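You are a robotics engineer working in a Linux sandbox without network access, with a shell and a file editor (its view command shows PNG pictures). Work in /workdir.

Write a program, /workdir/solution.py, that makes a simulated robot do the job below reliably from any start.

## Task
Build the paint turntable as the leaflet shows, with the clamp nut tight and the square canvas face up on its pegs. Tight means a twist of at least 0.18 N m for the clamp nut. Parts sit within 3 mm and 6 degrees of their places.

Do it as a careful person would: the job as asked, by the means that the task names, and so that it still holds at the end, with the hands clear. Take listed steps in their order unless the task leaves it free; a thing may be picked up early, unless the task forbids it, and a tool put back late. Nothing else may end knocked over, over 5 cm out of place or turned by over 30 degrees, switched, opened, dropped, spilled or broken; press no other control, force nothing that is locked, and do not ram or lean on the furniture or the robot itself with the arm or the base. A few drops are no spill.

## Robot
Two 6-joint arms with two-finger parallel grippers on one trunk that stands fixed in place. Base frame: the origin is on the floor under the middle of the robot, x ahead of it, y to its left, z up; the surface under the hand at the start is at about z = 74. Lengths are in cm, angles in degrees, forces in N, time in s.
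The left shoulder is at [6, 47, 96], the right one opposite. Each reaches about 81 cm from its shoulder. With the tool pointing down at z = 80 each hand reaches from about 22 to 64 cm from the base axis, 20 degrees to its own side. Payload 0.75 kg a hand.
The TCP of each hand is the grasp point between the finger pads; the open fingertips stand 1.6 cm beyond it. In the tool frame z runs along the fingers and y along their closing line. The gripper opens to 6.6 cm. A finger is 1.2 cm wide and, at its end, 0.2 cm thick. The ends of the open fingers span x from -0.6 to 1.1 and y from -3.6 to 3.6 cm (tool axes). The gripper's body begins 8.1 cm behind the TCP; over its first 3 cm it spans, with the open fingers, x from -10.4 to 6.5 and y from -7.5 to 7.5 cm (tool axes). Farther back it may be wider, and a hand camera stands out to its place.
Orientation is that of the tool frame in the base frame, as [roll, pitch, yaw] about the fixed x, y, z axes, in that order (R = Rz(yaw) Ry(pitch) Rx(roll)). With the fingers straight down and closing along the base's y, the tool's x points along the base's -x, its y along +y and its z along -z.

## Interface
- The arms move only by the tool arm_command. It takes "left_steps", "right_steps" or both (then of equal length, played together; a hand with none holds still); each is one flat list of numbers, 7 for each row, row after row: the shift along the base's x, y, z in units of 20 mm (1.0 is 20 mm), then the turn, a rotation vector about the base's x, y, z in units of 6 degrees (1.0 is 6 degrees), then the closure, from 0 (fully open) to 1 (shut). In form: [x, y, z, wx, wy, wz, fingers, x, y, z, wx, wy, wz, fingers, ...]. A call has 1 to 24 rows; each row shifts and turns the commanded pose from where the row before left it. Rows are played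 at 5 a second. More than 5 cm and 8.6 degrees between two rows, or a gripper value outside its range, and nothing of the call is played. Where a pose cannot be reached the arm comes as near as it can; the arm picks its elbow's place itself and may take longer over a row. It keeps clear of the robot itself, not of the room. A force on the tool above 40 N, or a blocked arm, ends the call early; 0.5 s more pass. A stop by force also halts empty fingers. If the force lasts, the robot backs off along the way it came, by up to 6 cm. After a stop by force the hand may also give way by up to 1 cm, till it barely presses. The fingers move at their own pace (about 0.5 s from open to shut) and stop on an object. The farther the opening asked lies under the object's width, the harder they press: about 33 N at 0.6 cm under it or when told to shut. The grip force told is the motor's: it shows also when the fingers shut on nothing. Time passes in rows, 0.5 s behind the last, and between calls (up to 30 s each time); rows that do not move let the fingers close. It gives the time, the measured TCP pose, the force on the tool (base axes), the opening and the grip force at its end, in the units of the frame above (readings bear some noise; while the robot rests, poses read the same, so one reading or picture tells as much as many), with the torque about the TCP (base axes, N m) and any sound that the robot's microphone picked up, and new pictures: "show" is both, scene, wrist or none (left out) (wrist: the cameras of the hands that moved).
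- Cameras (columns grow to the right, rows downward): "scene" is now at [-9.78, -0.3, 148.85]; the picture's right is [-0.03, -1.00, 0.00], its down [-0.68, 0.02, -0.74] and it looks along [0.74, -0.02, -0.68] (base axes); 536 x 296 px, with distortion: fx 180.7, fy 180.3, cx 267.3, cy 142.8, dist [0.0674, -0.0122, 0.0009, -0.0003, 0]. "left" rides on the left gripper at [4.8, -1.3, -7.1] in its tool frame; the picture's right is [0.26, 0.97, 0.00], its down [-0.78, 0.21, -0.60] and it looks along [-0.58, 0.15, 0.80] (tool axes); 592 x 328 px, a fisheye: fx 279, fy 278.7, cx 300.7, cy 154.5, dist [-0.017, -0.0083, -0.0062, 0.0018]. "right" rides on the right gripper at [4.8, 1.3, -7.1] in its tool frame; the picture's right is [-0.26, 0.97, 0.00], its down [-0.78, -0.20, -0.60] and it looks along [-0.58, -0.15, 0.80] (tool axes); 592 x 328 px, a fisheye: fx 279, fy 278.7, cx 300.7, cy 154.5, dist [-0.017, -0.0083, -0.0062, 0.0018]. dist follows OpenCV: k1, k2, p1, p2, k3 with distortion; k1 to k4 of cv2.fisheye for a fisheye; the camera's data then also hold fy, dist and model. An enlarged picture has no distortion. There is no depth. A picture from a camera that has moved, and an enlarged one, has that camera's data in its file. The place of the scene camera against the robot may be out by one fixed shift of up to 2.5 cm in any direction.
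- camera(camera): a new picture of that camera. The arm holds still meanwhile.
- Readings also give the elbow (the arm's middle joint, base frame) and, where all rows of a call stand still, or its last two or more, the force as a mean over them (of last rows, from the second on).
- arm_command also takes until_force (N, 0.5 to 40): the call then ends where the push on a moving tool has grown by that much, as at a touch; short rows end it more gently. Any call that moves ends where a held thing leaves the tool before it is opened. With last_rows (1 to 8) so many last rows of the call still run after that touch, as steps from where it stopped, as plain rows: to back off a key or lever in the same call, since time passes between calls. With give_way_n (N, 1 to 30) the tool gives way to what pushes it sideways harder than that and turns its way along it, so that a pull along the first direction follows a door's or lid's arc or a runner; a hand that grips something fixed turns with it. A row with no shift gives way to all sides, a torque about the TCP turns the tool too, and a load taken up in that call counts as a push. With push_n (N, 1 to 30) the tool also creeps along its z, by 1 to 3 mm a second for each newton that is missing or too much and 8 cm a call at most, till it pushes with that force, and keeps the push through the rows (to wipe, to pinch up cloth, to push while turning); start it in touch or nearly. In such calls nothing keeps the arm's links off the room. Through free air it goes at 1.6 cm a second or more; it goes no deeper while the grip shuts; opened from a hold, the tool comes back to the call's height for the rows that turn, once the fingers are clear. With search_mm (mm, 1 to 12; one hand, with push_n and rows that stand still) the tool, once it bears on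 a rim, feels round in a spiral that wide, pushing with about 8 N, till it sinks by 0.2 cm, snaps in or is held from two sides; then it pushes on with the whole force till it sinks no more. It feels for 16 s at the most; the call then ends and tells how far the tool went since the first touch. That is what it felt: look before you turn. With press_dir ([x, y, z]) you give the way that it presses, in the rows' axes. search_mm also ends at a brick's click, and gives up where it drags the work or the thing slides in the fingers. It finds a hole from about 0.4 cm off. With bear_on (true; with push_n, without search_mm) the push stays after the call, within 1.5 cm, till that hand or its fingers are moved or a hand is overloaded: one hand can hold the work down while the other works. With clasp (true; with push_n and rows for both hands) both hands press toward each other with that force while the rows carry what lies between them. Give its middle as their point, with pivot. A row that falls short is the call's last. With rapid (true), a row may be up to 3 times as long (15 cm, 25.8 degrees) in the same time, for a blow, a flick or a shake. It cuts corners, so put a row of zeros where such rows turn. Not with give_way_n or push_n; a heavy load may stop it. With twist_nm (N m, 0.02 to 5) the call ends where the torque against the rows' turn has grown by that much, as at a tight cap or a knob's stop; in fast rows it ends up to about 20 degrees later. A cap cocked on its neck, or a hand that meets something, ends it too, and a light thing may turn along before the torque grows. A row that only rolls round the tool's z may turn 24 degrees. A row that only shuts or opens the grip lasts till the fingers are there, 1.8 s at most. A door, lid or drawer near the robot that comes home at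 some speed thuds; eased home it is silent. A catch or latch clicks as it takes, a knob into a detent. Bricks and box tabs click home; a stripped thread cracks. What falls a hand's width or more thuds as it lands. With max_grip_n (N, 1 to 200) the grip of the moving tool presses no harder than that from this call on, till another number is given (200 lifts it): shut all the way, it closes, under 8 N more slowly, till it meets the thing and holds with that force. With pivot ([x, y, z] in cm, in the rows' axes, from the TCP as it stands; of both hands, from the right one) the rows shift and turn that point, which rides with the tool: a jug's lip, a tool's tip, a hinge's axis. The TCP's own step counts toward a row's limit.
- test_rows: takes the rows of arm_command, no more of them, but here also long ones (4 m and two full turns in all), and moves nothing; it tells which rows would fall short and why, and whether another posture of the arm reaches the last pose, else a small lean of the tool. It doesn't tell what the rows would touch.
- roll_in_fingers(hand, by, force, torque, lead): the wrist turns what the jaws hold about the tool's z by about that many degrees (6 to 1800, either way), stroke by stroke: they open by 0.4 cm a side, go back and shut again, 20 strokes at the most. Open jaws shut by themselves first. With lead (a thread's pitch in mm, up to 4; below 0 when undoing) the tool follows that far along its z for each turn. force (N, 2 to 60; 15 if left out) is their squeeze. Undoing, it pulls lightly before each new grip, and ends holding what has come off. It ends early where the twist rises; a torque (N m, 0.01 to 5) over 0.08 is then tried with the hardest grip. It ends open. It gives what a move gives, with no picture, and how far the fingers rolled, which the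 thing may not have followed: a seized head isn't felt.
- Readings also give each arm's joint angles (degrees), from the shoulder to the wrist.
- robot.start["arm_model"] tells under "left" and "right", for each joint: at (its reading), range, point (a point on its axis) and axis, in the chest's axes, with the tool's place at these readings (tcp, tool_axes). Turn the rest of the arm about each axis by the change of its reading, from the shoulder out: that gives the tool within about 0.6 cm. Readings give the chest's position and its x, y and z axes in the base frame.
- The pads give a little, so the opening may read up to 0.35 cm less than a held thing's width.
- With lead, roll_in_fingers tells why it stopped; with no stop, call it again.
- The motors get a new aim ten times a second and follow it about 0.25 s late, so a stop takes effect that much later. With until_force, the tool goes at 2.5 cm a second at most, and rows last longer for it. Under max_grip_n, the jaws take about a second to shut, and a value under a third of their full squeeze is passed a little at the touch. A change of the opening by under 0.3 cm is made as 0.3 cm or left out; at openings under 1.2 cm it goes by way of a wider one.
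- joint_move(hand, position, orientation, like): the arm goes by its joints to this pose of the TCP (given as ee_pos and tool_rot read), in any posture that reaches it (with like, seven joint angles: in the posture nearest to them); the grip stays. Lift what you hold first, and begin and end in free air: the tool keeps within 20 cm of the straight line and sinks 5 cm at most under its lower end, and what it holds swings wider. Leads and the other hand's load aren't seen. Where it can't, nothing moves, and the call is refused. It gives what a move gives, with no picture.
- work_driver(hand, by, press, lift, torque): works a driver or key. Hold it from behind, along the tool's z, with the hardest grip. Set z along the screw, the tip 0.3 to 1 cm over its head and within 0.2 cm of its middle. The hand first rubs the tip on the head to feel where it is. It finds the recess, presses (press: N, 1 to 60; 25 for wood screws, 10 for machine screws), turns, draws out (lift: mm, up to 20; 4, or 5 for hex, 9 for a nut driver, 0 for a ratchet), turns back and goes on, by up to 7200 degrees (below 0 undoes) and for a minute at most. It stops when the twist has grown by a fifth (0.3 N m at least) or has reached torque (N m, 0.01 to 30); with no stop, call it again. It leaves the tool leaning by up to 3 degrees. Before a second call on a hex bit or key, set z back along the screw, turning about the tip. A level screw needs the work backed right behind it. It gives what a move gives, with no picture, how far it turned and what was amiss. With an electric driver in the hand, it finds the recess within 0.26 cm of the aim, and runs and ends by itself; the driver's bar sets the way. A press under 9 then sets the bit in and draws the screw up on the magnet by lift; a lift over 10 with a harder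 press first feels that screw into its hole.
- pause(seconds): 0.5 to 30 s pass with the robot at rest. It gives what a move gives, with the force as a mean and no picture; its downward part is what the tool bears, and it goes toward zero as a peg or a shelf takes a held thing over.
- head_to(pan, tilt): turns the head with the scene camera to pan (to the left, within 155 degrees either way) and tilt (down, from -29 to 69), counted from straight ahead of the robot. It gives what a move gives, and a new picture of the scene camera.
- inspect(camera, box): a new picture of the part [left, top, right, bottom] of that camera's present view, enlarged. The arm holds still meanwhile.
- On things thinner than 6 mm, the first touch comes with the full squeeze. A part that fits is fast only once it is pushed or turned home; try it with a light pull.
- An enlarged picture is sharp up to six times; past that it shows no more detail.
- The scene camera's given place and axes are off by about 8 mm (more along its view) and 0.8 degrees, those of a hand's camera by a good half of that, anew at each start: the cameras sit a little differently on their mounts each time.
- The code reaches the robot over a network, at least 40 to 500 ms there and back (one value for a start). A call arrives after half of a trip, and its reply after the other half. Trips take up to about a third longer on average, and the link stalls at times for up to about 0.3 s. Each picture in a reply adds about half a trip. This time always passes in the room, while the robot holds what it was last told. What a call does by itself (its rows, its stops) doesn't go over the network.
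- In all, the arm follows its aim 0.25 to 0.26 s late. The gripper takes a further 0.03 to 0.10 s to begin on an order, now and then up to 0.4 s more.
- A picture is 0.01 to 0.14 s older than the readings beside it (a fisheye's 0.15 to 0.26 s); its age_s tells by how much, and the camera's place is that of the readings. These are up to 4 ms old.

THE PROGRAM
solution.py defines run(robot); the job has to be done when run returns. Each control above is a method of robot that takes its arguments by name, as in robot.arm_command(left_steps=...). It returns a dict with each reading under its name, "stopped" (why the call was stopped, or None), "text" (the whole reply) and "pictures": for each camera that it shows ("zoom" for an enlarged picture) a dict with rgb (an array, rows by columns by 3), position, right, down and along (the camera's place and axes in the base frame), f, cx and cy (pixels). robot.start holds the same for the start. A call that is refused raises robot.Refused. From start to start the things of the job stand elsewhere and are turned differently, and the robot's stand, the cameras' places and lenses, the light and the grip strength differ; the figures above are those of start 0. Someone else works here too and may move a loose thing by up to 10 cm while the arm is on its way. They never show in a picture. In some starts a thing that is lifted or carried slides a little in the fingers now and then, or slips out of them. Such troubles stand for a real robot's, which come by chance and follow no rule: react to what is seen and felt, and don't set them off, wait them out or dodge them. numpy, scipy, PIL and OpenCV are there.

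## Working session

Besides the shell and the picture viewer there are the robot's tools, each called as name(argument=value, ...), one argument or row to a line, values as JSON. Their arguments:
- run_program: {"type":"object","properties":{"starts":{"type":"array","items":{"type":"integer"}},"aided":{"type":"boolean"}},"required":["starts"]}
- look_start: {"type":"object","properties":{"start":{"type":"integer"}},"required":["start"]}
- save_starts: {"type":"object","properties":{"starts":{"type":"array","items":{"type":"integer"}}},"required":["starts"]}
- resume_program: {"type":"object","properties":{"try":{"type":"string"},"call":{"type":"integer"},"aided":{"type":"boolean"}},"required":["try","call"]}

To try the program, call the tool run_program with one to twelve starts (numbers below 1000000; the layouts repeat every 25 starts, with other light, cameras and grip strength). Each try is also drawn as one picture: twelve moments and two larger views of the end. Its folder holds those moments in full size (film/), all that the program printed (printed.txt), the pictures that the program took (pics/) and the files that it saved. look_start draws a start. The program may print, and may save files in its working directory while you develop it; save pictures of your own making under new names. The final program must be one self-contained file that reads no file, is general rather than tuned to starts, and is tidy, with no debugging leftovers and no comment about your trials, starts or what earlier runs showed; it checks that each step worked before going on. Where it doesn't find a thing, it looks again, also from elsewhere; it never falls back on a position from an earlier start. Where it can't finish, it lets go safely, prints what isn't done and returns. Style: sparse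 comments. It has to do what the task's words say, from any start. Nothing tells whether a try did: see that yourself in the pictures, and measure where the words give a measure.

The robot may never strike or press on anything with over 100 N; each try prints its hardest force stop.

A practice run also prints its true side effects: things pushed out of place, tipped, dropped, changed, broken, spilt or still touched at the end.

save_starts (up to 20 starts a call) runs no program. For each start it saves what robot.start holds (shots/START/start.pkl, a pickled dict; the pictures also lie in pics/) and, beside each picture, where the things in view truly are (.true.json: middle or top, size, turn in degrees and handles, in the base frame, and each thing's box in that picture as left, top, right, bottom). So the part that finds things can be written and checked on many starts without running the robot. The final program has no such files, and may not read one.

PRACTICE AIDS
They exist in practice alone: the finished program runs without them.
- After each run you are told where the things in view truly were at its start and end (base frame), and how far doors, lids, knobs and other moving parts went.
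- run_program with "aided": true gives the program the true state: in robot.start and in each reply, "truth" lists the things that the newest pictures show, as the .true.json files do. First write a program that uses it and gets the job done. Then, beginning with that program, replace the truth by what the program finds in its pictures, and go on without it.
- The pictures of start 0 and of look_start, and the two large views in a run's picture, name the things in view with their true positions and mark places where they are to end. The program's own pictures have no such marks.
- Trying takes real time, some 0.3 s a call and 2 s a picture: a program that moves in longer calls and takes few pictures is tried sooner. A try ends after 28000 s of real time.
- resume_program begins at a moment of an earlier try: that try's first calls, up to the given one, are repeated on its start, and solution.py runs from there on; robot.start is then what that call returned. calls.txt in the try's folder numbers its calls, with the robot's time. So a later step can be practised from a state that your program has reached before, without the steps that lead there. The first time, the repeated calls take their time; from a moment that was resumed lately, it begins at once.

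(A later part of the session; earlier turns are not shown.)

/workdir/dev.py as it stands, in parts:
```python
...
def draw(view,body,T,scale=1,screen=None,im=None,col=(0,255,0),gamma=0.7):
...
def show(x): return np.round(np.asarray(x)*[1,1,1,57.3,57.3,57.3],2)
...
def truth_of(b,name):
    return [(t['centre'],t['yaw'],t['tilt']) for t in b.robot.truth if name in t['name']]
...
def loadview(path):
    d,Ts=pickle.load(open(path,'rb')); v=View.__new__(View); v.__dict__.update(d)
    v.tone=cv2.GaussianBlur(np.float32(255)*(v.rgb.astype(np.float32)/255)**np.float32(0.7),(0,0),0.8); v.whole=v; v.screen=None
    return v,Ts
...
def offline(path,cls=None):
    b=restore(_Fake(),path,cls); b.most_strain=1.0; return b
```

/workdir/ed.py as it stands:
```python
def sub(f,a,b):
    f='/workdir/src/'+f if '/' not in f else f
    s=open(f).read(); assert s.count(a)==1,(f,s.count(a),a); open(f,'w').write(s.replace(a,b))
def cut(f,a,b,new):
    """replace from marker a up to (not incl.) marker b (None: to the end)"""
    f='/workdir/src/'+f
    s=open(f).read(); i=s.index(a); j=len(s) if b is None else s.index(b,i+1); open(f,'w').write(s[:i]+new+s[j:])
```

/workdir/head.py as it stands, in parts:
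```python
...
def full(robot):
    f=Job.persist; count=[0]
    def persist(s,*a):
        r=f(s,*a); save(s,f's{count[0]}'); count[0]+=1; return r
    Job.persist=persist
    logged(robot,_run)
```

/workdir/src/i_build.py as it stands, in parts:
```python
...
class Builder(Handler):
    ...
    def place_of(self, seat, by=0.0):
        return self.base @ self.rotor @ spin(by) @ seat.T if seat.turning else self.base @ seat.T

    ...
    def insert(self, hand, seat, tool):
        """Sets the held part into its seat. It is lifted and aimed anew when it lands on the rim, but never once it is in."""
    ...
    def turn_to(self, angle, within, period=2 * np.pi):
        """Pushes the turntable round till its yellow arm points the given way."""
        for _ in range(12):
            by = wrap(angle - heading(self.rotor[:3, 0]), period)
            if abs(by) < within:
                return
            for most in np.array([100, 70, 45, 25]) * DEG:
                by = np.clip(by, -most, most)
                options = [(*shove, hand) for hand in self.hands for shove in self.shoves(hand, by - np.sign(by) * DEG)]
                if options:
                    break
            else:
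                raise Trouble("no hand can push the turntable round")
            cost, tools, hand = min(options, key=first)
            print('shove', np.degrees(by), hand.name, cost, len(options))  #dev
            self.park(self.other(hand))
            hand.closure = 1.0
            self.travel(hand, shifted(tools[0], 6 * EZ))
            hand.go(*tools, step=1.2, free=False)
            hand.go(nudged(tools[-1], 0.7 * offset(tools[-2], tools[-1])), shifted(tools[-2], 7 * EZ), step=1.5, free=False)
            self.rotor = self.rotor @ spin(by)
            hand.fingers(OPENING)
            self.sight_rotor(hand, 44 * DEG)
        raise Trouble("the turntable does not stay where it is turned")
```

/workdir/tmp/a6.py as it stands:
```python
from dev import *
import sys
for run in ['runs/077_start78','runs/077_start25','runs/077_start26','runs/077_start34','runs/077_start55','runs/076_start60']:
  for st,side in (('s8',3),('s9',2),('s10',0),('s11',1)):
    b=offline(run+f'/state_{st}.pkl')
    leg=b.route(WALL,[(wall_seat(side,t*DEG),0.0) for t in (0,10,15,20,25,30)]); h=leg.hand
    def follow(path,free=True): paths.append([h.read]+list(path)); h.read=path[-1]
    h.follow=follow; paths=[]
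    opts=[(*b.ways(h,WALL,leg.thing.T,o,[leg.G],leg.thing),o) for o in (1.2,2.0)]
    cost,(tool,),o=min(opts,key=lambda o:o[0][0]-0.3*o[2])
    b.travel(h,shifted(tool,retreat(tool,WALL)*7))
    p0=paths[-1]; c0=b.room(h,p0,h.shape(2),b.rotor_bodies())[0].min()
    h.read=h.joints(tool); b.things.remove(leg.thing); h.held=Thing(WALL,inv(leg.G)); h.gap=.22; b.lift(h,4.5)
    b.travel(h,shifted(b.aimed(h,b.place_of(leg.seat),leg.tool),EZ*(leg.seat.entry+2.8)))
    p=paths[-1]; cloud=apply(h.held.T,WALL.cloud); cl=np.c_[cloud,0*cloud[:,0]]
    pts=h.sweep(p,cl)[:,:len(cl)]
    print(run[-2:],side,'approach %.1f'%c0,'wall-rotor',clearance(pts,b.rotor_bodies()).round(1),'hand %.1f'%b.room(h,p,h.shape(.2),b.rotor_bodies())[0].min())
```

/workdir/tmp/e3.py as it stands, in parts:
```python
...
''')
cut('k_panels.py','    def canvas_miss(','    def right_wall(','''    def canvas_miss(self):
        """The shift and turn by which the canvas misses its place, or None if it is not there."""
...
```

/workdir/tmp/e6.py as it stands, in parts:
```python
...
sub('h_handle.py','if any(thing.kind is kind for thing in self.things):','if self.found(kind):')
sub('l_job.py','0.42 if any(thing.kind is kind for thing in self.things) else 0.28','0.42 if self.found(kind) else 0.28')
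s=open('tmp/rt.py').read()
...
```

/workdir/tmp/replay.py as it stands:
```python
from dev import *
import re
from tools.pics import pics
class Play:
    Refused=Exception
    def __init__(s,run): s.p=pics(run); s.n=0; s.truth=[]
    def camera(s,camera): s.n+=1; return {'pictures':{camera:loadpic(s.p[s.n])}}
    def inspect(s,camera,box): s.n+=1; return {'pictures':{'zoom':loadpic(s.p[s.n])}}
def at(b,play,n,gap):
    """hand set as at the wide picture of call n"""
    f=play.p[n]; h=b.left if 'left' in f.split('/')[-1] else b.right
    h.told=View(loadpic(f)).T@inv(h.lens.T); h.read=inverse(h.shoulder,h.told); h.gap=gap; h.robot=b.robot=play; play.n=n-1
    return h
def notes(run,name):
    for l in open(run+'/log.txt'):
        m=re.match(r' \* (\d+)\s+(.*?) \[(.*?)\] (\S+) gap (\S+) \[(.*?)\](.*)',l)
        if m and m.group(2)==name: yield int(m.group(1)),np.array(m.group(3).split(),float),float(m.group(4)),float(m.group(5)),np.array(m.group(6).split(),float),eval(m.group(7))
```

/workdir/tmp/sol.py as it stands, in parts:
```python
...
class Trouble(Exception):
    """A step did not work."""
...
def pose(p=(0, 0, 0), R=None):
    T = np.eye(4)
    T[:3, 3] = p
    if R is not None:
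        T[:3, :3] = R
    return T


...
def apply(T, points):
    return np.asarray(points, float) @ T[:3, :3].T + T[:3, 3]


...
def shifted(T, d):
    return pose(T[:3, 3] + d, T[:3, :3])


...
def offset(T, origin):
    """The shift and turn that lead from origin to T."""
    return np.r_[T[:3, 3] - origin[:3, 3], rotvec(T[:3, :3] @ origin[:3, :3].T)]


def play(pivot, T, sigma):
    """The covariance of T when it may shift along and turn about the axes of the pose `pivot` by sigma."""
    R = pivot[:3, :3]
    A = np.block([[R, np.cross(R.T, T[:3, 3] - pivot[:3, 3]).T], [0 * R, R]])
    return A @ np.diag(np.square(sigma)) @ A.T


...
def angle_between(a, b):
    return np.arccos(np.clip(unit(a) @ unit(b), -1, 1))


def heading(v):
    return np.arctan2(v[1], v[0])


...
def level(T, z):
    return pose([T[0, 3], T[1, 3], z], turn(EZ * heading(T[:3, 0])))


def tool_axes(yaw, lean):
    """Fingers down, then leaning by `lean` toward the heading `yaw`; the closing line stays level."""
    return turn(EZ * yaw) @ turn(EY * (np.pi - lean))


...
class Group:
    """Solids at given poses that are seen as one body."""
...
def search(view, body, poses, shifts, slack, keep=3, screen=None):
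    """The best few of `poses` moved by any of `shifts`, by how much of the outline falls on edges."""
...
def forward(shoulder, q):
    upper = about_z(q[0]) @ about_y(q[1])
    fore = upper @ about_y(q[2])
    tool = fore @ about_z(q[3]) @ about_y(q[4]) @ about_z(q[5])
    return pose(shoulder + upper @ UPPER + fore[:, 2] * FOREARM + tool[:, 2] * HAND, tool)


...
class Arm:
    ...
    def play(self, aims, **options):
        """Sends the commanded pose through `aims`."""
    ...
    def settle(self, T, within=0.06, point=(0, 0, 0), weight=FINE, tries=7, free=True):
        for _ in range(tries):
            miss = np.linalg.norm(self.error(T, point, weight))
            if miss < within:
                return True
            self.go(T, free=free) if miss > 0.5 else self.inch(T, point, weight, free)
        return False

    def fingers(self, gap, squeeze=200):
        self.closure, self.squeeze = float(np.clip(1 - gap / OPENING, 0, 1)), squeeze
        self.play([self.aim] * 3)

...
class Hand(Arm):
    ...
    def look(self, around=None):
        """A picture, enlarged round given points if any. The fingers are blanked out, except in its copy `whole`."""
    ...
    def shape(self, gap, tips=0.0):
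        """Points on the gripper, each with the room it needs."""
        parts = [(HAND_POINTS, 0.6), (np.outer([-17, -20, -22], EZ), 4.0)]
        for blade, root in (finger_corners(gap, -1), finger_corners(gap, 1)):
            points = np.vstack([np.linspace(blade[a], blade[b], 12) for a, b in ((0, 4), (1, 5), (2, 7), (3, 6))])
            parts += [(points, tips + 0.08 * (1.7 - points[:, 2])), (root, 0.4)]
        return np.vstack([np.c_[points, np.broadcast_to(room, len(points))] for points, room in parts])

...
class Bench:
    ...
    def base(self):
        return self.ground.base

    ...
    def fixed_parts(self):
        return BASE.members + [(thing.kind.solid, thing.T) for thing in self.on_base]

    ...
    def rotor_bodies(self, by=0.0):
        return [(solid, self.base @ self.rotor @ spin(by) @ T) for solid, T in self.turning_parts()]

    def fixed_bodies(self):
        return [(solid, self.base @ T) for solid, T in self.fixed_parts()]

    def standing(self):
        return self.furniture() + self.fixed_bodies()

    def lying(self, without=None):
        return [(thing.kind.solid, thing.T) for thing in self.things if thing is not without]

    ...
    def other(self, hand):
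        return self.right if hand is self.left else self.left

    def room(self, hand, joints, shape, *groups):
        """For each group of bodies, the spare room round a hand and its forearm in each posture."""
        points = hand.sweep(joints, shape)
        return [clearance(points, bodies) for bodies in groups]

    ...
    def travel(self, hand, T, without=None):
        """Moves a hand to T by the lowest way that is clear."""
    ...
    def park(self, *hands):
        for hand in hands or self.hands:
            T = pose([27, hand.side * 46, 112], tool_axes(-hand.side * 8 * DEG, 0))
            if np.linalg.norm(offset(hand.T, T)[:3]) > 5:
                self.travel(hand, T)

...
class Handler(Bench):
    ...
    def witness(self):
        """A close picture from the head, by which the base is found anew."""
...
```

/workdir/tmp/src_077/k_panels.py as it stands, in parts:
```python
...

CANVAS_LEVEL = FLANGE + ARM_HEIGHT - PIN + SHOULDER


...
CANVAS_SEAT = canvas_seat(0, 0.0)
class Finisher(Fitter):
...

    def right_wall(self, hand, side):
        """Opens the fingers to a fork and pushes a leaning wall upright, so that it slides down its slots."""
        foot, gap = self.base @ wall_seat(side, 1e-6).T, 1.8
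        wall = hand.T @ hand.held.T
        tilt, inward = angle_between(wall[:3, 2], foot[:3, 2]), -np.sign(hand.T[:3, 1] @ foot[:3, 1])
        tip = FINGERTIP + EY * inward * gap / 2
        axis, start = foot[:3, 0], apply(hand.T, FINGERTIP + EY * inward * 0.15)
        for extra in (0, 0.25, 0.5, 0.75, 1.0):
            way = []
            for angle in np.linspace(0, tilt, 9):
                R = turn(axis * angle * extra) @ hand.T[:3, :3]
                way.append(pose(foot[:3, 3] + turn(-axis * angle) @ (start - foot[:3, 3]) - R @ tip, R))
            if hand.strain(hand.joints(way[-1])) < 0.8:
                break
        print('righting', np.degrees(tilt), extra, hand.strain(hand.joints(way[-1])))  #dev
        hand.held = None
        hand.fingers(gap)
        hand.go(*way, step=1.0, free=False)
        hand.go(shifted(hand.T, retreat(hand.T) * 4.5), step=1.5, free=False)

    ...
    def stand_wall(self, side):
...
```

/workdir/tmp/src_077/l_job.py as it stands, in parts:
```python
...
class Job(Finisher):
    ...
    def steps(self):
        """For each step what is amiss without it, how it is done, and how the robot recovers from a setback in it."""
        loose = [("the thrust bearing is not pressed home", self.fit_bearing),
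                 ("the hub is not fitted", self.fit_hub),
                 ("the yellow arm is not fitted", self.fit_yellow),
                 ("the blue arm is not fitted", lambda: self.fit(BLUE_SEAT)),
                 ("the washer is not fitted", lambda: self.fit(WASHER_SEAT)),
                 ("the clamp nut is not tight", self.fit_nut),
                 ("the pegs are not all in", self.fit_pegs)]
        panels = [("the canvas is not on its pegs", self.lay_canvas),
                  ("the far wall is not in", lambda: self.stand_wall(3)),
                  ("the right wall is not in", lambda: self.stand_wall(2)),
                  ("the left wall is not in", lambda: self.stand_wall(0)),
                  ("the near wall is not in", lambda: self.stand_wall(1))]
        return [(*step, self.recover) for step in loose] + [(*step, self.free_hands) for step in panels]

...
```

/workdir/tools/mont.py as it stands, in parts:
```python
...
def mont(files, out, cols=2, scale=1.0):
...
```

```bash
cd /workdir && sed -i 's/p=paths\[-1\]; cloud=apply(h.held.T,WALL.cloud)/p=paths[-1]; p=[a+(c-a)*k for a,c in zip(p,p[1:]) for k in (0,.5)]; cloud=apply(h.held.T,filled((-11.95,-.15,0),(11.95,.15,11),.6))/; s/clearance(pts,b.rotor_bodies()).round(1)/"%.1f"%clearance(pts,b.rotor_bodies()).min(),"others %.1f"%clearance(pts,b.fixed_bodies()+b.lying()).min()/' tmp/a6.py && python - < tmp/a6.py 2>&1 | grep -v "^route" | cut -c1-200 | paste - - ; grep -n "\.cloud" src/*.py | cut -c1-140
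```

```text
78 3 approach 4.0 wall-rotor 3.7 others 4.0 hand 4.0	78 2 approach 4.0 wall-rotor 4.0 others 0.9 hand 4.0
78 0 approach 4.0 wall-rotor 4.0 others 0.8 hand 4.0	78 1 approach 4.0 wall-rotor 2.6 others 0.7 hand 4.0
25 3 approach 4.0 wall-rotor 4.0 others 2.1 hand 4.0	25 2 approach 4.0 wall-rotor 4.0 others 1.0 hand 4.0
25 0 approach 4.0 wall-rotor 3.8 others 0.8 hand 4.0	25 1 approach 4.0 wall-rotor 4.0 others 1.0 hand 4.0
26 3 approach 4.0 wall-rotor 4.0 others 2.4 hand 4.0	26 2 approach 4.0 wall-rotor 4.0 others 0.9 hand 4.0
26 0 approach 4.0 wall-rotor 4.0 others 0.8 hand 4.0	26 1 approach 4.0 wall-rotor 2.4 others 0.6 hand 4.0
34 3 approach 4.0 wall-rotor 3.4 others 1.6 hand 4.0	34 2 approach 4.0 wall-rotor 4.0 others 1.2 hand 4.0
34 0 approach 4.0 wall-rotor 3.3 others 0.9 hand 4.0	34 1 approach 4.0 wall-rotor 4.0 others 1.0 hand 4.0
55 3 approach 4.0 wall-rotor 2.9 others 4.0 hand 4.0	55 2 approach 4.0 wall-rotor 4.0 others 1.2 hand 4.0
55 0 approach 4.0 wall-rotor 3.6 others 0.9 hand 4.0	55 1 approach 4.0 wall-rotor 4.0 others 1.0 hand 4.0
60 3 approach 4.0 wall-rotor 4.0 others 2.6 hand 4.0	60 2 approach 4.0 wall-rotor 4.0 others 0.9 hand 4.0
60 0 approach 4.0 wall-rotor 4.0 others 1.0 hand 4.0	60 1 approach 4.0 wall-rotor 2.4 others 0.6 hand 4.0
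src/c_models.py:130:        self.cloud = solid.cloud(0.8)
src/d_wfind.py:15:        points = apply(T, kind.cloud)
src/d_wfind.py:105:        cells = self.cells(apply(fit.T, kind.middle + 0.75 * (kind.cloud - kind.middle)))
src/g_bench.py:88:            cloud = apply(hand.held.T, hand.held.kind.cloud)
src/i_build.py:23:                cloud = np.vstack([apply(T, kind.cloud) + z * EZ for z in (0, 2.2, 4.4)])
```

```bash
cd /workdir && sed -n 652,670p runs/077_start78/calls.txt | tr '\n' ';'; cat > tmp/a7.py <<'E'
exec(open('tmp/replay.py').read())
run='runs/077_start78'; b=offline(run+'/state_s8.pkl'); play=Play(run); ims=[]
for n in range(655,671):
    if n in play.p and 'zoom' not in play.p[n]:
        h=at(b,play,n,2.3); v=h.look()
        F=Fit([v],BASE,b.anchor,[.4]*3+[.01]*3,(8,4,3),b.anchor,Group(b.rotor_bodies()+b.lying()))
        P=F.T@b.rotor@CANVAS_SEAT.T
        G=Fit([v],CANVAS.solid,P,play_(P) if 0 else [.3,.3,.01,.001,.001,.05],(5,3),P,Group(b.lying()))
        print(n,h.name,'%.2f %d'%(F.score,F.count),show(offset(G.T,P))[[0,1,5]],'%.2f %d'%(G.score,G.count))
        ims.append(draw(v,CANVAS.solid,G.T))
mont(ims,'tmp/m.png',2,1.0)
E
python - < tmp/a7.py
```

```text
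652 1406.0 s arm_command;653 1411.8 s arm_command;654 1414.0 s arm_command;655 1414.5 s inspect;656 1415.6 s inspect;657 1421.6 s arm_command;658 1422.1 s camera;659 1424.4 s arm_command;660 1424.8 s camera;661 1427.4 s arm_command;662 1429.2 s arm_command;663 1432.3 s arm_command;664 1433.9 s arm_command;665 1436.1 s arm_command;666 1436.5 s camera;667 1441.9 s arm_command;668 1442.3 s inspect;669 1443.4 s inspect;670 1446.3 s arm_command;658 right 0.80 197 [-0.16 -0.07  1.23] 0.73 151
660 right 0.67 187 [-0.24 -0.21  1.63] 0.68 100
666 right 0.76 163 [0.01 0.09 0.87] 0.84 125
```

View /workdir/tmp/m.png

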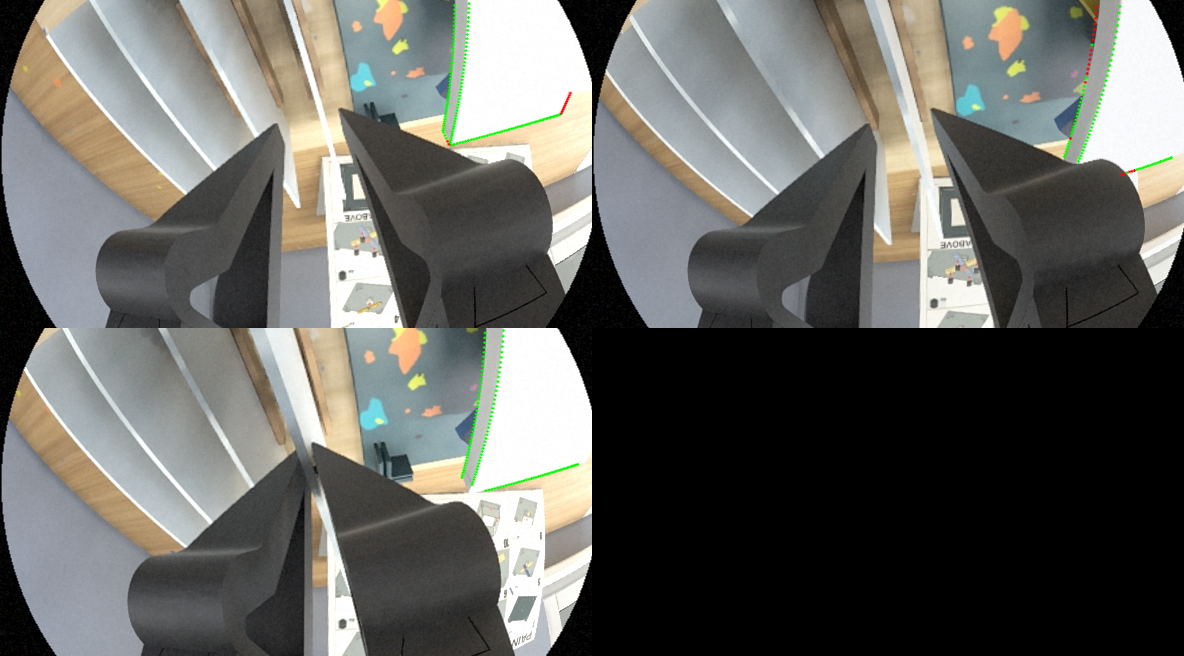

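```bash
cd /workdir && cat > tmp/a8.py <<'E'
from dev import *
import re
for run in sorted(glob.glob('runs/07[567]_start*')):
    if not os.path.exists(run+'/state_s12.pkl'): continue
    b=offline(run+'/state_s12.pkl')
    l=[l for l in open(run+'/log.txt') if 'sight_built' in l and 'canvas' in l][-1]
    n=l.split()[1]; old=np.array(re.search(r'\[(.*?)\]',l).group(1).split(),float)
    f=[f for f in glob.glob(f'{run}/view_{n}_built*.pkl') if not f.endswith('w.pkl')][0]
    v,Ts=loadview(f)
    b.ground.base=b.anchor=level(Fit([v],Group(b.fixed_parts()),b.anchor,[.5,.5,.01,.0005,.0005,.02],(5,3),screen=Group(b.rotor_bodies())).T,BOARD)
    P=b.place_of(CANVAS_SEAT)
    F=Fit([v],CANVAS.solid,P,play(P,P,[.3,.3,.01,.001,.001,.05]),(5,3),P,Group(b.fixed_bodies()))
    print(run[-7:],old[:3],show(offset(F.T,P))[[0,1,5]],'%.2f'%F.score,'rotor',b.rotor[:3,3],'vs base',(F.T[:2,3]-b.base[:2,3]),re.search(r'\[\(\[(.*?)\]',l).group(1))
E
python - < tmp/a8.py
```

```text
start27 [-0.04 -0.04 -0.05] [-0.07  0.03  0.54] 0.62 rotor [0.  0.  2.8] vs base [-0.07  0.03] 55.8, -4.1, 84.4
start31 [ 0.04 -0.06 -0.04] [ 0.08 -0.04 -0.17] 0.69 rotor [0.  0.  2.8] vs base [ 0.08 -0.04] 45.8, -4.2, 84.4
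start33 [-0.05 -0.15 -0.09] [-0.1  -0.1   0.14] 0.74 rotor [0.  0.  2.8] vs base [-0.1 -0.1] 50.7, -4.1, 84.4
start57 [-0.05 -0.1  -0.08] [-0.07 -0.07  0.17] 0.67 rotor [0.  0.  2.8] vs base [-0.07 -0.07] 45.7, -4.0, 84.4
start30 [-0.03 -0.09 -0.02] [ 0.01 -0.09  0.17] 0.78 rotor [0.  0.  2.8] vs base [ 0.01 -0.09] 54.7, -5.0, 84.4
start37 [-0.01 -0.19 -0.06] [-0.01 -0.18 -0.68] 0.79 rotor [0.  0.  2.8] vs base [-0.01 -0.18] 50.7, -4.2, 84.4
start43 [-0.05  0.   -0.03] [-0.03  0.03 -0.26] 0.70 rotor [0.  0.  2.8] vs base [-0.03  0.03] 45.7, -4.1, 84.4
start60 [ 0.05 -0.12 -0.05] [ 0.06 -0.06  0.01] 0.50 rotor [0.  0.  2.8] vs base [ 0.06 -0.06] 45.8, -14.1, 84.4
start86 [-0.15  0.    0.05] [-0.07 -0.02 -0.69] 0.69 rotor [0.  0.  2.8] vs base [-0.07 -0.02] 45.7, -4.1, 84.4
start25 [-0.04 -0.11 -0.03] [ 0.01 -0.09  0.22] 0.65 rotor [0.  0.  2.8] vs base [ 0.01 -0.09] 45.8, -4.2, 84.4
start26 [-0.02 -0.09  0.06] [ 0.16 -0.1   0.37] 0.64 rotor [0.  0.  2.8] vs base [ 0.16 -0.1 ] 45.9, -9.1, 84.4
start34 [-0.02 -0.02 -0.03] [ 0.   -0.01 -0.06] 0.78 rotor [0.  0.  2.8] vs base [ 0.   -0.01] 50.7, -4.1, 84.4
start39 [-0.02 -0.12 -0.03] [ 0.02 -0.11 -0.3 ] 0.67 rotor [0.  0.  2.8] vs base [ 0.02 -0.11] 50.8, -4.2, 84.4
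start55 [-0.02  0.01  0.  ] [ 0.03 -0.01  0.31] 0.69 rotor [0.  0.  2.8] vs base [ 0.03 -0.01] 55.8, -9.1, 84.4
start78 [-0.18  0.2  -0.06] [-0.19  0.24  0.23] 0.67 rotor [0.  0.  2.8] vs base [-0.19  0.24] 40.5, -3.9, 84.4
```

```bash
cd /workdir && python - <<'E'
from ed import *
sub('k_panels.py','''    def right_wall(self, hand, side):
''','''    def canvas_creep(self):
        """How far off the middle the canvas lies on its pegs."""
        view, place = self.witness(), self.place_of(CANVAS_SEAT)
        sigma = play(place, place, [0.3, 0.3, 0.01, 0.001, 0.001, 0.05])
        fit = Fit([view], CANVAS.solid, place, sigma, (5, 3), place, Group(self.fixed_bodies()))
        print('creep', fit.T[:3, 3] - place[:3, 3], '%.2f' % fit.score, truth_of(self, 'square canvas'))  #dev
        if fit.score < 0.35:
            raise Trouble("the canvas is not to be seen on its pegs")
        return fit.T[:3, 3] - place[:3, 3]

    def centre_canvas(self):
        """Should the canvas have crept on its pegs, shut fingers ease it back from the left or right."""
        miss, place = self.canvas_creep(), self.place_of(CANVAS_SEAT)
        if np.linalg.norm(miss) < CREEP or abs(miss[1]) < CREEP / 2.5:
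            return
        hand = self.left if miss[1] > 0 else self.right
        out = max(np.vstack([place[:3, :2].T, -place[:3, :2].T]), key=lambda way: way[1] * hand.side)
        edge = apply(place, EZ * (CANVAS_HEIGHT - 0.7)) + out * (CANVAS_HALF + miss @ out)
        for lean in range(0, 50, 3):
            R = tool_axes(heading(edge - hand.shoulder), lean * DEG)
            tools = [pose(edge + out * gap - R @ FINGERTIP, R) for gap in np.arange(1.3, -0.3, -0.11)]
            joints = [hand.joints(T) for T in (shifted(tools[0], 6 * EZ), tools[0], tools[-1])]
            if max(map(hand.strain, joints)) < 0.9 and self.room(hand, joints, hand.shape(0.0), self.standing())[0].min() > 0.2:
                break
        else:
            raise Trouble("no hand can ease the canvas back")
        hand.fingers(0)
        self.travel(hand, shifted(tools[0], 6 * EZ))
        hand.go(tools[0], step=1.5)
        for tool in tools:
            if self.canvas_creep() @ out < 0.07:
                break
            hand.settle(tool, 0.07, FINGERTIP, (1, 1, 0.4, 1, 1, 1), 2, False)
        hand.go(shifted(hand.T, 0.7 * out), shifted(tools[0], 6 * EZ), step=1.5)
        self.park(hand)
        if np.linalg.norm(self.canvas_creep()) > 0.28:
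            raise Trouble("the canvas stays off the middle")

    def right_wall(self, hand, side):
''')
sub('k_panels.py',"CANVAS_LEVEL = FLANGE + ARM_HEIGHT - PIN + SHOULDER\n","CANVAS_LEVEL, CREEP = FLANGE + ARM_HEIGHT - PIN + SHOULDER, 0.23\n")
sub('l_job.py','''lambda: self.stand_wall(1))]
''','''lambda: self.stand_wall(1)),
                  ("the canvas is not in the middle", self.centre_canvas)]
''')
E
cat > tmp/a9.py <<'E'
from dev import *
for run in ['runs/077_start78','runs/077_start25','runs/077_start26','runs/077_start34','runs/077_start55','runs/076_start60']:
  for y in (.25,-.25):
    b=offline(run+'/state_s12.pkl'); b.canvas_creep=lambda: np.array([0,y,0]); paths=[]
    for h in b.hands:
        def follow(path,free=True,h=h): paths.append((h,[h.read]+list(path))); h.read=path[-1]
        h.follow=follow; h.fingers=lambda gap,h=h: setattr(h,'gap',gap)
    try:
        b.centre_canvas()
        h,p=paths[2]; T=forward(h.shoulder,p[-1]+h.zero)
        cl=[b.room(h,[p[-1]],h.shape(0)*[1,1,1,0],b.rotor_bodies())[0][0] for h,p in paths[1:-2]]
        print(run[-2:],y,h.name,'lean %.0f'%(angle_between(T[:3,2],-EZ)/DEG),np.round(cl[::2],1),'walls %.1f'%min(b.room(h,p,h.shape(0),b.standing())[0].min() for h,p in paths))
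    except Trouble as t: print(run[-2:],y,t)
E
python - < tmp/a9.py
```

```text
78 0.25 left lean 0 [ 0.7  0.5  0.4  0.2 -0.  -0.1 -0.3 -0.5] walls 1.5
78 -0.25 right lean 0 [ 0.7  0.5  0.4  0.2 -0.  -0.1 -0.2 -0.5] walls 1.5
25 0.25 no clear way for the left hand
25 -0.25 right lean 0 [ 0.7  0.5  0.4  0.2  0.  -0.1 -0.2 -0.4] walls 1.5
26 0.25 left lean 12 [ 0.9  0.7  0.5  0.3  0.1 -0.  -0.2 -0.3 -0.5] walls 0.9
26 -0.25 right lean 0 [ 0.7  0.5  0.4  0.2  0.  -0.1 -0.2 -0.4] walls 1.5
34 0.25 left lean 12 [ 0.9  0.7  0.5  0.3  0.1 -0.  -0.2 -0.3 -0.4] walls 0.9
34 -0.25 right lean 0 [ 0.7  0.5  0.4  0.2  0.  -0.1 -0.2 -0.4] walls 1.5
55 0.25 no hand can ease the canvas back
55 -0.25 right lean 3 [ 0.8  0.6  0.5  0.3  0.1 -0.1 -0.1 -0.3 -0.4] walls 1.4
60 0.25 left lean 21 [ 1.   0.8  0.6  0.4  0.2 -0.  -0.1 -0.3 -0.4] walls 0.4
60 -0.25 right lean 0 [ 0.7  0.6  0.4  0.3  0.  -0.1 -0.2 -0.4] walls 1.5
```

```bash
cd /workdir && python - <<'E'
from ed import *
cut('k_panels.py','    def centre_canvas(self):','        hand = self.left if miss[1] > 0','''    def ease_canvas(self, miss):
        """Pushes the canvas toward the middle with shut fingers, from the left or the right."""
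        place = self.place_of(CANVAS_SEAT)
''')
sub('k_panels.py','''            raise Trouble("no hand can ease the canvas back")
        hand.fingers(0)
''','''            return
        self.park(self.other(hand))
        hand.fingers(0)
''')
sub('k_panels.py','''        self.park(hand)
        if np.linalg.norm(self.canvas_creep()) > 0.28:
''','''        self.park(hand)

    def centre_canvas(self):
        self.park(self.right)
        miss = self.canvas_creep()
        if np.linalg.norm(miss) > CREEP and abs(miss[1]) > CREEP / 2.5:
            self.ease_canvas(miss)
            miss = self.canvas_creep()
        if np.linalg.norm(miss) > 0.28:
''')
sub('k_panels.py',"self.standing())[0].min() > 0.2:","self.standing())[0].min() > 0.1:")
E
python - < tmp/a9.py | cut -c1-60 | paste - -; cat > solution.py <<'E'
import sys; sys.path.insert(0,'/workdir')
import dev
dev.CREEP=0.03
from head import *
def run(robot): full(robot)
E
rm -rf tmp/src_078; cp -r src tmp/src_078
```

```text
78 0.25 left lean 0 [ 4.   0.6  0.5  0.3  0.1 -0.1 -0.1 -0.4	78 -0.25 right lean 0 [ 4.   0.7  0.5  0.4  0.2 -0.  -0.1 -0
25 0.25 left lean 3 [ 4.   0.7  0.5  0.3  0.1 -0.1 -0.1 -0.4	25 -0.25 right lean 0 [ 4.   0.7  0.5  0.4  0.2  0.  -0.1 -0
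26 0.25 left lean 12 [ 4.   0.8  0.6  0.4  0.2  0.  -0.1 -0.	26 -0.25 right lean 0 [ 4.   0.7  0.5  0.4  0.2  0.  -0.1 -0
34 0.25 left lean 12 [ 4.   0.8  0.6  0.4  0.2 -0.  -0.1 -0.	34 -0.25 right lean 0 [ 4.   0.7  0.5  0.4  0.2  0.  -0.1 -0
Traceback (most recent call last):
  File "<stdin>", line 10, in <module>
IndexError: list index out of range
```

run_program(
  starts=[52,85,65,67,51,62],
  aided=true,
)

```text
start 52: the program ran to its end; ended at 1634 s after 979 calls; force stops 0; side effects: none; picture: runs/078_start52/film.png
truly, at the start (base frame, cm): thrust bearing middle [45.0, 27.4, 75.4], turned 21.0 degrees; turntable hub middle [51.7, 27.4, 77.5], turned -104.0 degrees; turntable arm middle [59.8, 29.8, 75.5], turned -74.0 degrees; turntable arm middle [68.6, 23.9, 75.5], turned 96.0 degrees; thick washer middle [38.3, 38.5, 74.9], turned -24.0 degrees; canvas peg middle [49.1, 36.3, 77.0], turned -147.0 degrees; canvas peg middle [37.9, 1.1, 76.1], turned -142.0 degrees; canvas peg middle [43.3, 14.4, 77.0], turned 55.0 degrees; canvas peg middle [45.5, 40.7, 76.1], turned -66.0 degrees; square canvas middle [55.8, -41.6, 82.5], turned -90.0 degrees; splash wall middle [55.8, -21.9, 80.4], turned 0.0 degrees; splash wall middle [55.8, -26.4, 80.4], turned 0.0 degrees; splash wall middle [55.8, -30.9, 80.4], turned 0.0 degrees; splash wall middle [55.8, -35.4, 80.4], turned 0.0 degrees; clamp nut middle [38.3, 26.5, 75.4], turned 154.0 degrees; turntable base middle [55.8, -4.0, 77.2], turned -90.0 degrees
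truly, at the end (base frame, cm): thrust bearing middle [55.8, -4.1, 77.2], turned -55.0 degrees; turntable hub middle [55.8, -4.1, 80.3], turned 128.0 degrees; turntable arm middle [55.8, -4.1, 80.8], turned 42.0 degrees; turntable arm middle [55.8, -4.1, 80.8], turned -48.0 degrees; thick washer middle [55.8, -4.1, 81.6], turned -56.0 degrees; canvas peg middle [51.0, -8.4, 82.4], turned -136.0 degrees; canvas peg middle [60.5, 0.2, 82.4], turned -24.0 degrees; canvas peg middle [60.1, -8.8, 82.4], turned -115.0 degrees; canvas peg middle [51.4, 0.7, 82.4], turned -165.0 degrees; square canvas middle [55.8, -4.1, 84.4], turned 178.0 degrees; splash wall middle [68.6, -4.0, 81.6], turned 90.0 degrees; splash wall middle [42.9, -4.1, 81.6], turned 90.0 degrees; splash wall middle [55.8, 8.9, 81.6], turned 0.0 degrees; splash wall middle [55.8, -16.7, 81.6], turned 0.0 degrees; clamp nut middle [55.8, -4.1, 82.5], turned 120.0 degrees
Setback: no clear way for the right hand
Setback: no clear way for the right hand
The turntable is built.
calls 979 clock 1634.0 real 2421 cpu 231 mem 673

start 85: the program ran to its end; ended at 1541 s after 889 calls; force stops 0; side effects: none; picture: runs/078_start85/film.png
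truly, at the start (base frame, cm): thrust bearing middle [63.4, 8.0, 75.1], turned -11.0 degrees; turntable hub middle [43.0, 13.1, 77.5], turned -49.0 degrees; turntable arm middle [62.3, 22.0, 75.5], turned -101.0 degrees; turntable arm middle [54.0, 11.0, 75.5], turned 69.0 degrees; thick washer middle [36.1, 25.9, 75.1], turned -144.0 degrees; canvas peg middle [45.1, 21.1, 77.0], turned 111.0 degrees; canvas peg middle [30.1, 27.4, 77.0], turned 12.0 degrees; canvas peg middle [29.6, 6.7, 77.0], turned 88.0 degrees; canvas peg middle [29.3, 16.9, 77.0], turned 32.0 degrees; square canvas middle [45.8, -51.6, 82.5], turned -90.0 degrees; splash wall middle [45.8, -31.9, 80.4], turned 0.0 degrees; splash wall middle [45.8, -36.4, 80.4], turned 0.0 degrees; splash wall middle [45.8, -40.9, 80.4], turned 0.0 degrees; splash wall middle [45.8, -45.4, 80.4], turned 0.0 degrees; clamp nut middle [53.0, 29.4, 75.5], turned -98.0 degrees; turntable board middle [45.8, -14.0, 75.4], turned -90.0 degrees
truly, at the end (base frame, cm): turntable hub middle [45.8, -14.0, 80.3], turned 40.0 degrees; turntable arm middle [45.8, -14.0, 80.8], turned 44.0 degrees; turntable arm middle [45.8, -14.0, 80.8], turned -46.0 degrees; thick washer middle [45.8, -14.0, 81.6], turned 92.0 degrees; canvas peg middle [41.2, -18.5, 82.4], turned -121.0 degrees; canvas peg middle [50.3, -9.5, 82.4], turned 30.0 degrees; canvas peg middle [50.3, -18.5, 82.4], turned -169.0 degrees; canvas peg middle [41.3, -9.4, 82.4], turned 119.0 degrees; square canvas middle [45.7, -14.0, 84.4], turned -180.0 degrees; splash wall middle [45.9, -1.1, 81.6], turned 0.0 degrees; splash wall middle [33.1, -13.9, 81.6], turned 90.0 degrees; splash wall middle [45.9, -26.7, 81.6], turned 0.0 degrees; splash wall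 middle [58.7, -14.1, 81.6], turned 90.0 degrees; clamp nut middle [45.8, -14.0, 82.5], turned 38.0 degrees
The turntable is built.
calls 889 clock 1541.2 real 2341 cpu 241 mem 696

start 65: the program ran to its end; ended at 1665 s after 831 calls; force stops 0; side effects: none; picture: runs/078_start65/film.png
truly, at the start (base frame, cm): thrust bearing middle [49.7, 35.9, 75.1], turned 119.0 degrees; turntable hub middle [42.7, 11.0, 77.5], turned -156.0 degrees; turntable arm middle [63.1, 17.5, 75.4], turned -81.0 degrees; turntable arm middle [57.2, 23.4, 75.5], turned 92.0 degrees; thick washer middle [48.0, 17.2, 75.1], turned 176.0 degrees; canvas peg middle [29.8, 33.4, 77.0], turned -124.0 degrees; canvas peg middle [44.6, 34.0, 77.0], turned 70.0 degrees; canvas peg middle [30.4, 29.1, 77.0], turned -62.0 degrees; canvas peg middle [35.1, 34.1, 77.0], turned 95.0 degrees; square canvas middle [45.8, -46.6, 82.5], turned -90.0 degrees; splash wall middle [45.8, -26.9, 80.4], turned 0.0 degrees; splash wall middle [45.8, -31.4, 80.4], turned 0.0 degrees; splash wall middle [45.8, -35.9, 80.4], turned 0.0 degrees; splash wall middle [45.8, -40.4, 80.4], turned 0.0 degrees; clamp nut middle [28.3, 12.3, 75.4], turned -137.0 degrees; turntable base middle [45.8, -9.0, 77.2], turned -90.0 degrees
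truly, at the end (base frame, cm): thrust bearing middle [45.8, -9.0, 77.2], turned -76.0 degrees; turntable hub middle [45.8, -9.0, 80.3], turned 38.0 degrees; turntable arm middle [45.8, -9.0, 80.8], turned -138.0 degrees; turntable arm middle [45.8, -9.0, 80.8], turned -48.0 degrees; thick washer middle [45.8, -9.1, 81.6], turned -58.0 degrees; canvas peg middle [50.5, -4.8, 82.4], turned 67.0 degrees; canvas peg middle [50.1, -13.7, 82.4], turned 147.0 degrees; canvas peg middle [41.5, -4.3, 82.4], turned -123.0 degrees; square canvas middle [45.8, -9.1, 84.4], turned 178.0 degrees; splash wall middle [33.1, -9.0, 81.6], turned 90.0 degrees; splash wall middle [45.9, 3.6, 81.6], turned 0.0 degrees; splash wall middle [45.9, -21.8, 81.6], turned 0.0 degrees; splash wall middle [58.7, -9.0, 81.6], turned 90.0 degrees; clamp nut middle [45.8, -9.0, 82.5], turned 155.0 degrees
The turntable is built.
calls 831 clock 1664.4 real 2578 cpu 206 mem 622

start 67: the program ran to its end; ended at 1459 s after 865 calls; force stops 0; side effects: none; picture: runs/078_start67/film.png
truly, at the start (base frame, cm): thrust bearing middle [55.8, 29.0, 75.4], turned -133.0 degrees; turntable hub middle [43.7, 22.1, 77.5], turned 67.0 degrees; turntable arm middle [49.8, 21.0, 75.5], turned -90.0 degrees; turntable arm middle [63.9, 9.0, 75.1], turned -92.0 degrees; thick washer middle [58.9, 15.5, 75.1], turned 82.0 degrees; canvas peg middle [48.8, 8.9, 77.0], turned 112.0 degrees; canvas peg middle [50.6, 34.1, 77.0], turned -116.0 degrees; canvas peg middle [32.7, 44.1, 75.1], turned 171.0 degrees; canvas peg middle [28.0, 16.1, 76.1], turned 1.0 degrees; square canvas middle [45.8, -46.5, 82.5], turned -90.0 degrees; splash wall middle [45.8, -26.8, 80.4], turned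 0.0 degrees; splash wall middle [45.8, -31.3, 80.4], turned 0.0 degrees; splash wall middle [45.8, -35.8, 80.4], turned 0.0 degrees; splash wall middle [45.8, -40.3, 80.4], turned 0.0 degrees; clamp nut middle [43.2, 28.9, 75.5], turned 26.0 degrees; turntable base middle [45.8, -9.0, 77.2], turned -90.0 degrees
truly, at the end (base frame, cm): thrust bearing middle [45.8, -9.0, 77.2], turned -150.0 degrees; turntable hub middle [45.8, -9.0, 80.3], turned 42.0 degrees; turntable arm middle [45.8, -9.0, 80.8], turned -134.0 degrees; turntable arm middle [45.8, -9.0, 80.8], turned 136.0 degrees; thick washer middle [45.8, -8.9, 81.6], turned -62.0 degrees; canvas peg middle [50.4, -13.4, 82.4], turned -29.0 degrees; canvas peg middle [41.2, -4.6, 82.4], turned -85.0 degrees; canvas peg middle [50.2, -4.3, 82.4], turned 90.0 degrees; canvas peg middle [41.4, -13.6, 82.4], turned 166.0 degrees; square canvas middle [45.6, -9.1, 84.4], turned -179.0 degrees; splash wall middle [33.0, -9.1, 81.6], turned 90.0 degrees; splash wall middle [45.9, 3.9, 81.6], turned 0.0 degrees; splash wall middle [45.9, -21.8, 81.6], turned 0.0 degrees; splash wall middle [58.7, -9.1, 81.6], turned 90.0 degrees; clamp nut middle [45.8, -9.0, 82.5], turned -105.0 degrees
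The turntable is built.
calls 865 clock 1458.8 real 2348 cpu 218 mem 638

start 51: the program ran to its end; ended at 1679 s after 976 calls; force stops 0; side effects: none; picture: runs/078_start51/film.png
truly, at the start (base frame, cm): thrust bearing middle [62.1, 14.4, 75.4], turned 18.0 degrees; turntable hub middle [58.9, 21.7, 77.5], turned 7.0 degrees; turntable arm middle [49.8, 21.0, 75.5], turned -90.0 degrees; turntable arm middle [44.6, 34.4, 75.4], turned 94.0 degrees; thick washer middle [28.9, 30.3, 75.1], turned -35.0 degrees; canvas peg middle [45.5, 14.0, 77.0], turned 177.0 degrees; canvas peg middle [54.3, 34.5, 77.0], turned -84.0 degrees; canvas peg middle [28.2, 13.2, 76.1], turned 51.0 degrees; canvas peg middle [33.9, 9.9, 77.0], turned -141.0 degrees; square canvas middle [45.8, -46.5, 82.5], turned -90.0 degrees; splash wall middle [45.8, -26.8, 80.4], turned 0.0 degrees; splash wall middle [45.8, -31.3, 80.4], turned 0.0 degrees; splash wall middle [45.8, -35.8, 80.4], turned 0.0 degrees; splash wall middle [45.8, -40.3, 80.4], turned 0.0 degrees; clamp nut middle [28.3, 35.6, 75.3], turned -15.0 degrees; turntable base middle [45.8, -9.0, 77.2], turned -90.0 degrees
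truly, at the end (base frame, cm): thrust bearing middle [45.8, -9.0, 77.2], turned 1.0 degrees; turntable hub middle [45.8, -9.0, 80.3], turned -48.0 degrees; turntable arm middle [45.8, -9.0, 80.8], turned 46.0 degrees; turntable arm middle [45.8, -9.0, 80.8], turned -44.0 degrees; thick washer middle [45.8, -9.0, 81.6], turned -177.0 degrees; canvas peg middle [41.3, -13.5, 82.4], turned -90.0 degrees; canvas peg middle [41.2, -4.6, 82.4], turned 101.0 degrees; canvas peg middle [50.4, -13.5, 82.4], turned 169.0 degrees; square canvas middle [45.9, -9.1, 84.4], turned -179.0 degrees; splash wall middle [33.1, -9.0, 81.6], turned 90.0 degrees; splash wall middle [45.9, 3.7, 81.6], turned 0.0 degrees; splash wall middle [45.9, -21.9, 81.6], turned 0.0 degrees; splash wall middle [58.7, -9.1, 81.6], turned 90.0 degrees; clamp nut middle [45.8, -9.0, 82.5], turned 132.0 degrees
Setback: the wall does not stand in its slots
The turntable is built.
calls 976 clock 1678.8 real 2590 cpu 234 mem 837

start 62: the program ran to its end; ended at 1439 s after 820 calls; force stops 0; side effects: none; picture: runs/078_start62/film.png
truly, at the start (base frame, cm): thrust bearing middle [36.6, 21.8, 75.4], turned 165.0 degrees; turntable hub middle [49.0, 24.9, 77.5], turned -62.0 degrees; turntable arm middle [54.8, 26.0, 75.5], turned -90.0 degrees; turntable arm middle [61.1, 27.4, 75.5], turned 76.0 degrees; thick washer middle [34.1, 13.8, 75.1], turned 101.0 degrees; canvas peg middle [42.1, 39.3, 76.0], turned -52.0 degrees; canvas peg middle [68.5, 24.8, 76.2], turned -95.0 degrees; canvas peg middle [53.5, 37.8, 77.0], turned -91.0 degrees; canvas peg middle [35.7, 28.2, 76.0], turned 119.0 degrees; square canvas middle [50.8, -41.5, 82.5], turned -90.0 degrees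; splash wall middle [50.8, -21.8, 80.4], turned 0.0 degrees; splash wall middle [50.8, -26.3, 80.4], turned 0.0 degrees; splash wall middle [50.8, -30.8, 80.4], turned 0.0 degrees; splash wall middle [50.8, -35.3, 80.4], turned 0.0 degrees; clamp nut middle [48.4, 38.7, 75.5], turned 75.0 degrees; turntable base middle [50.8, -4.0, 77.2], turned -90.0 degrees
truly, at the end (base frame, cm): thrust bearing middle [50.8, -4.0, 77.2], turned -152.0 degrees; turntable hub middle [50.8, -4.0, 80.3], turned -138.0 degrees; turntable arm middle [50.8, -4.0, 80.8], turned 46.0 degrees; turntable arm middle [50.8, -4.0, 80.8], turned -44.0 degrees; thick washer middle [50.8, -4.0, 81.6], turned 19.0 degrees; canvas peg middle [55.2, 0.5, 82.4], turned 91.0 degrees; canvas peg middle [46.2, 0.5, 82.4], turned 179.0 degrees; canvas peg middle [55.4, -8.5, 82.4], turned 121.0 degrees; canvas peg middle [46.3, -8.6, 82.5], turned 71.0 degrees; square canvas middle [50.8, -4.1, 84.4], turned -180.0 degrees; splash wall middle [50.7, 8.9, 81.6], turned 0.0 degrees; splash wall middle [38.1, -4.1, 81.6], turned 90.0 degrees; splash wall middle [50.8, -16.7, 81.6], turned 0.0 degrees; splash wall middle [63.7, -4.0, 81.6], turned 90.0 degrees; clamp nut middle [50.8, -4.0, 82.5], turned -28.0 degrees
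The turntable is built.
calls 820 clock 1439.0 real 2207 cpu 191 mem 652
```

```bash
cd /workdir; for s in 52 85 65 67 51 62; do echo -n "$s: "; grep "^creep" runs/078_start$s/log.txt | sed -E 's/creep \[ *([-0-9.]+) +([-0-9.]+) +[-0-9.]+ *\] ([0-9.]+).*/(\1 \2)/' | tr '\n' ' '; echo; done; grep -B2 -A3 "no clear way" runs/078_start52/log.txt | cut -c1-140; grep -B14 -A22 "Setback" runs/078_start51/log.txt | grep -v -E "witness|left sees" | cut -c1-160
```

```text
52: (0.08 -0.14) (0.07 -0.14) (0.09 -0.14) (0.07 -0.14) (0.06 -0.14) (0.09 -0.14) (0.06 -0.14) (0.03 -0.14) (0.07 -0.01) (0.07 -0.01) 
85: (-0.1 0.04) (-0.08 0.04) (-0.14 0.04) 
65: (-0.01 -0.09) (-0.02 -0.06) (-0.02 -0.09) 
67: (-0.19 -0.03) (-0.19 -0.02) (-0.19 -0.03) 
51: (0.07 -0.11) (0.07 -0.11) (0.07 -0.11) (0.07 -0.11) (0.07 -0.11) (0.07 -0.11) (0.07 -0.09) (0.08 -0.03) (0.08 -0.03) 
62: (-0. -0.01) 
   spot 740 canvas True 0.83[ 56.43 -41.52  82.37] tilt 90[([55.8, -41.6, 82.5], -90.0, 90)] 0.1s
   pick 746 True gap 1.63 score 0.81 crooked False [-0.26  0.05 -0.   -0.31  0.02 -0.13] 15.8s
Setback: no clear way for the right hand
witness 0.77 1158 [-0.01 -0.    0.    0.01  0.    0.01]
left sees 0.58 1481 [-0.2  -0.07 -0.18  0.2   0.08 -0.04]
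 * 755  canvas [-0.12  0.41  3.66 -0.13  0.92  0.18] 0.82 gap 1.63 [56.64 -3.2  88.99] [([55.9, -3.7, 88.9], 177.0, 10)]
--
left sees 0.42 1354 [-0.24  0.01 -0.17  0.23  0.12 -0.03]
   sight_built 780 canvas [ 0.02 -0.14 -0.01 -0.09  0.08  0.3 ] score 0.90[56.59 -3.75 84.45][([55.8, -4.2, 84.4], 178.0, 0)] 0.4s
Setback: no clear way for the right hand
witness 0.65 1442 [-0. -0.  0.  0.  0. -0.]
left sees 0.49 1640 [-0.18 -0.02 -0.21  0.27  0.03 -0.02]
   sight_built 788 canvas [ 0.01 -0.14  0.01 -0.12  0.09  0.24] score 0.90[56.57 -3.75 84.47][([55.8, -4.2, 84.4], 178.0, 0)] 0.1s
   spot 904 wall True 0.59[ 45.65 -26.18  80.52] tilt 1[([45.8, -26.8, 80.4], 0.0, 3)] 0.1s
   pick 910 True gap 0.25 score 0.85 crooked False [ 0.08 -0.08 -0.02  0.47  0.45  0.06] 22.3s
 * 913  wall [0.08 0.17 5.63 0.97 0.37 0.8 ] 0.71 gap 0.25 [33.13 -8.52 87.23] [([33.2, -8.9, 87.1], 90.0, 1)]
 * 919  wall [ 0.   -0.12  3.23 -0.52  0.12 -0.33] 0.84 gap 0.25 [33.02 -8.67 84.83] [([33.0, -9.1, 84.7], 90.0, 1)]
 * 928  wall [-0.15 -0.05  1.85  0.25  0.08  0.33] 0.75 gap 0.25 [32.86 -8.67 83.45] [([33.0, -9.1, 83.2], 90.0, 0)]
   sight_built 939 wall [ 0.   -0.01  0.47 -0.18 -0.18 -0.01] score 0.68[32.99 -8.58 82.07][([33.1, -9.0, 81.6], 90.0, 2)] 0.2s
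Setback: the wall does not stand in its slots
   sight_built 945 wall [-0.02 -0.02  0.04 -0.08  1.38 -0.  ] score 0.84[33.14 -8.6  81.64][([33.1, -9.0, 81.6], 90.0, 2)] 0.2s
## checkpoint s12 call 945 clock 1626.2
creep [ 0.07 -0.11 -0.  ] 0.98 [([45.9, -9.2, 84.4], -179.0, 0)]
creep [ 0.07 -0.11 -0.  ] 0.98 [([45.9, -9.2, 84.4], -179.0, 0)]
creep [ 0.07 -0.11 -0.  ] 0.97 [([45.9, -9.2, 84.4], -179.0, 0)]
creep [ 0.07 -0.11 -0.  ] 0.97 [([45.9, -9.2, 84.4], -179.0, 0)]
creep [ 0.07 -0.11 -0.  ] 0.97 [([45.9, -9.2, 84.4], -179.0, 0)]
creep [ 0.07 -0.11 -0.  ] 0.97 [([45.9, -9.2, 84.4], -179.0, 0)]
creep [ 0.07 -0.09 -0.  ] 0.98 [([45.9, -9.1, 84.4], -179.0, 0)]
creep [ 0.08 -0.03 -0.  ] 0.98 [([45.9, -9.1, 84.4], -179.0, 0)]
creep [ 0.08 -0.03 -0.  ] 0.98 [([45.9, -9.1, 84.4], -179.0, 0)]
```

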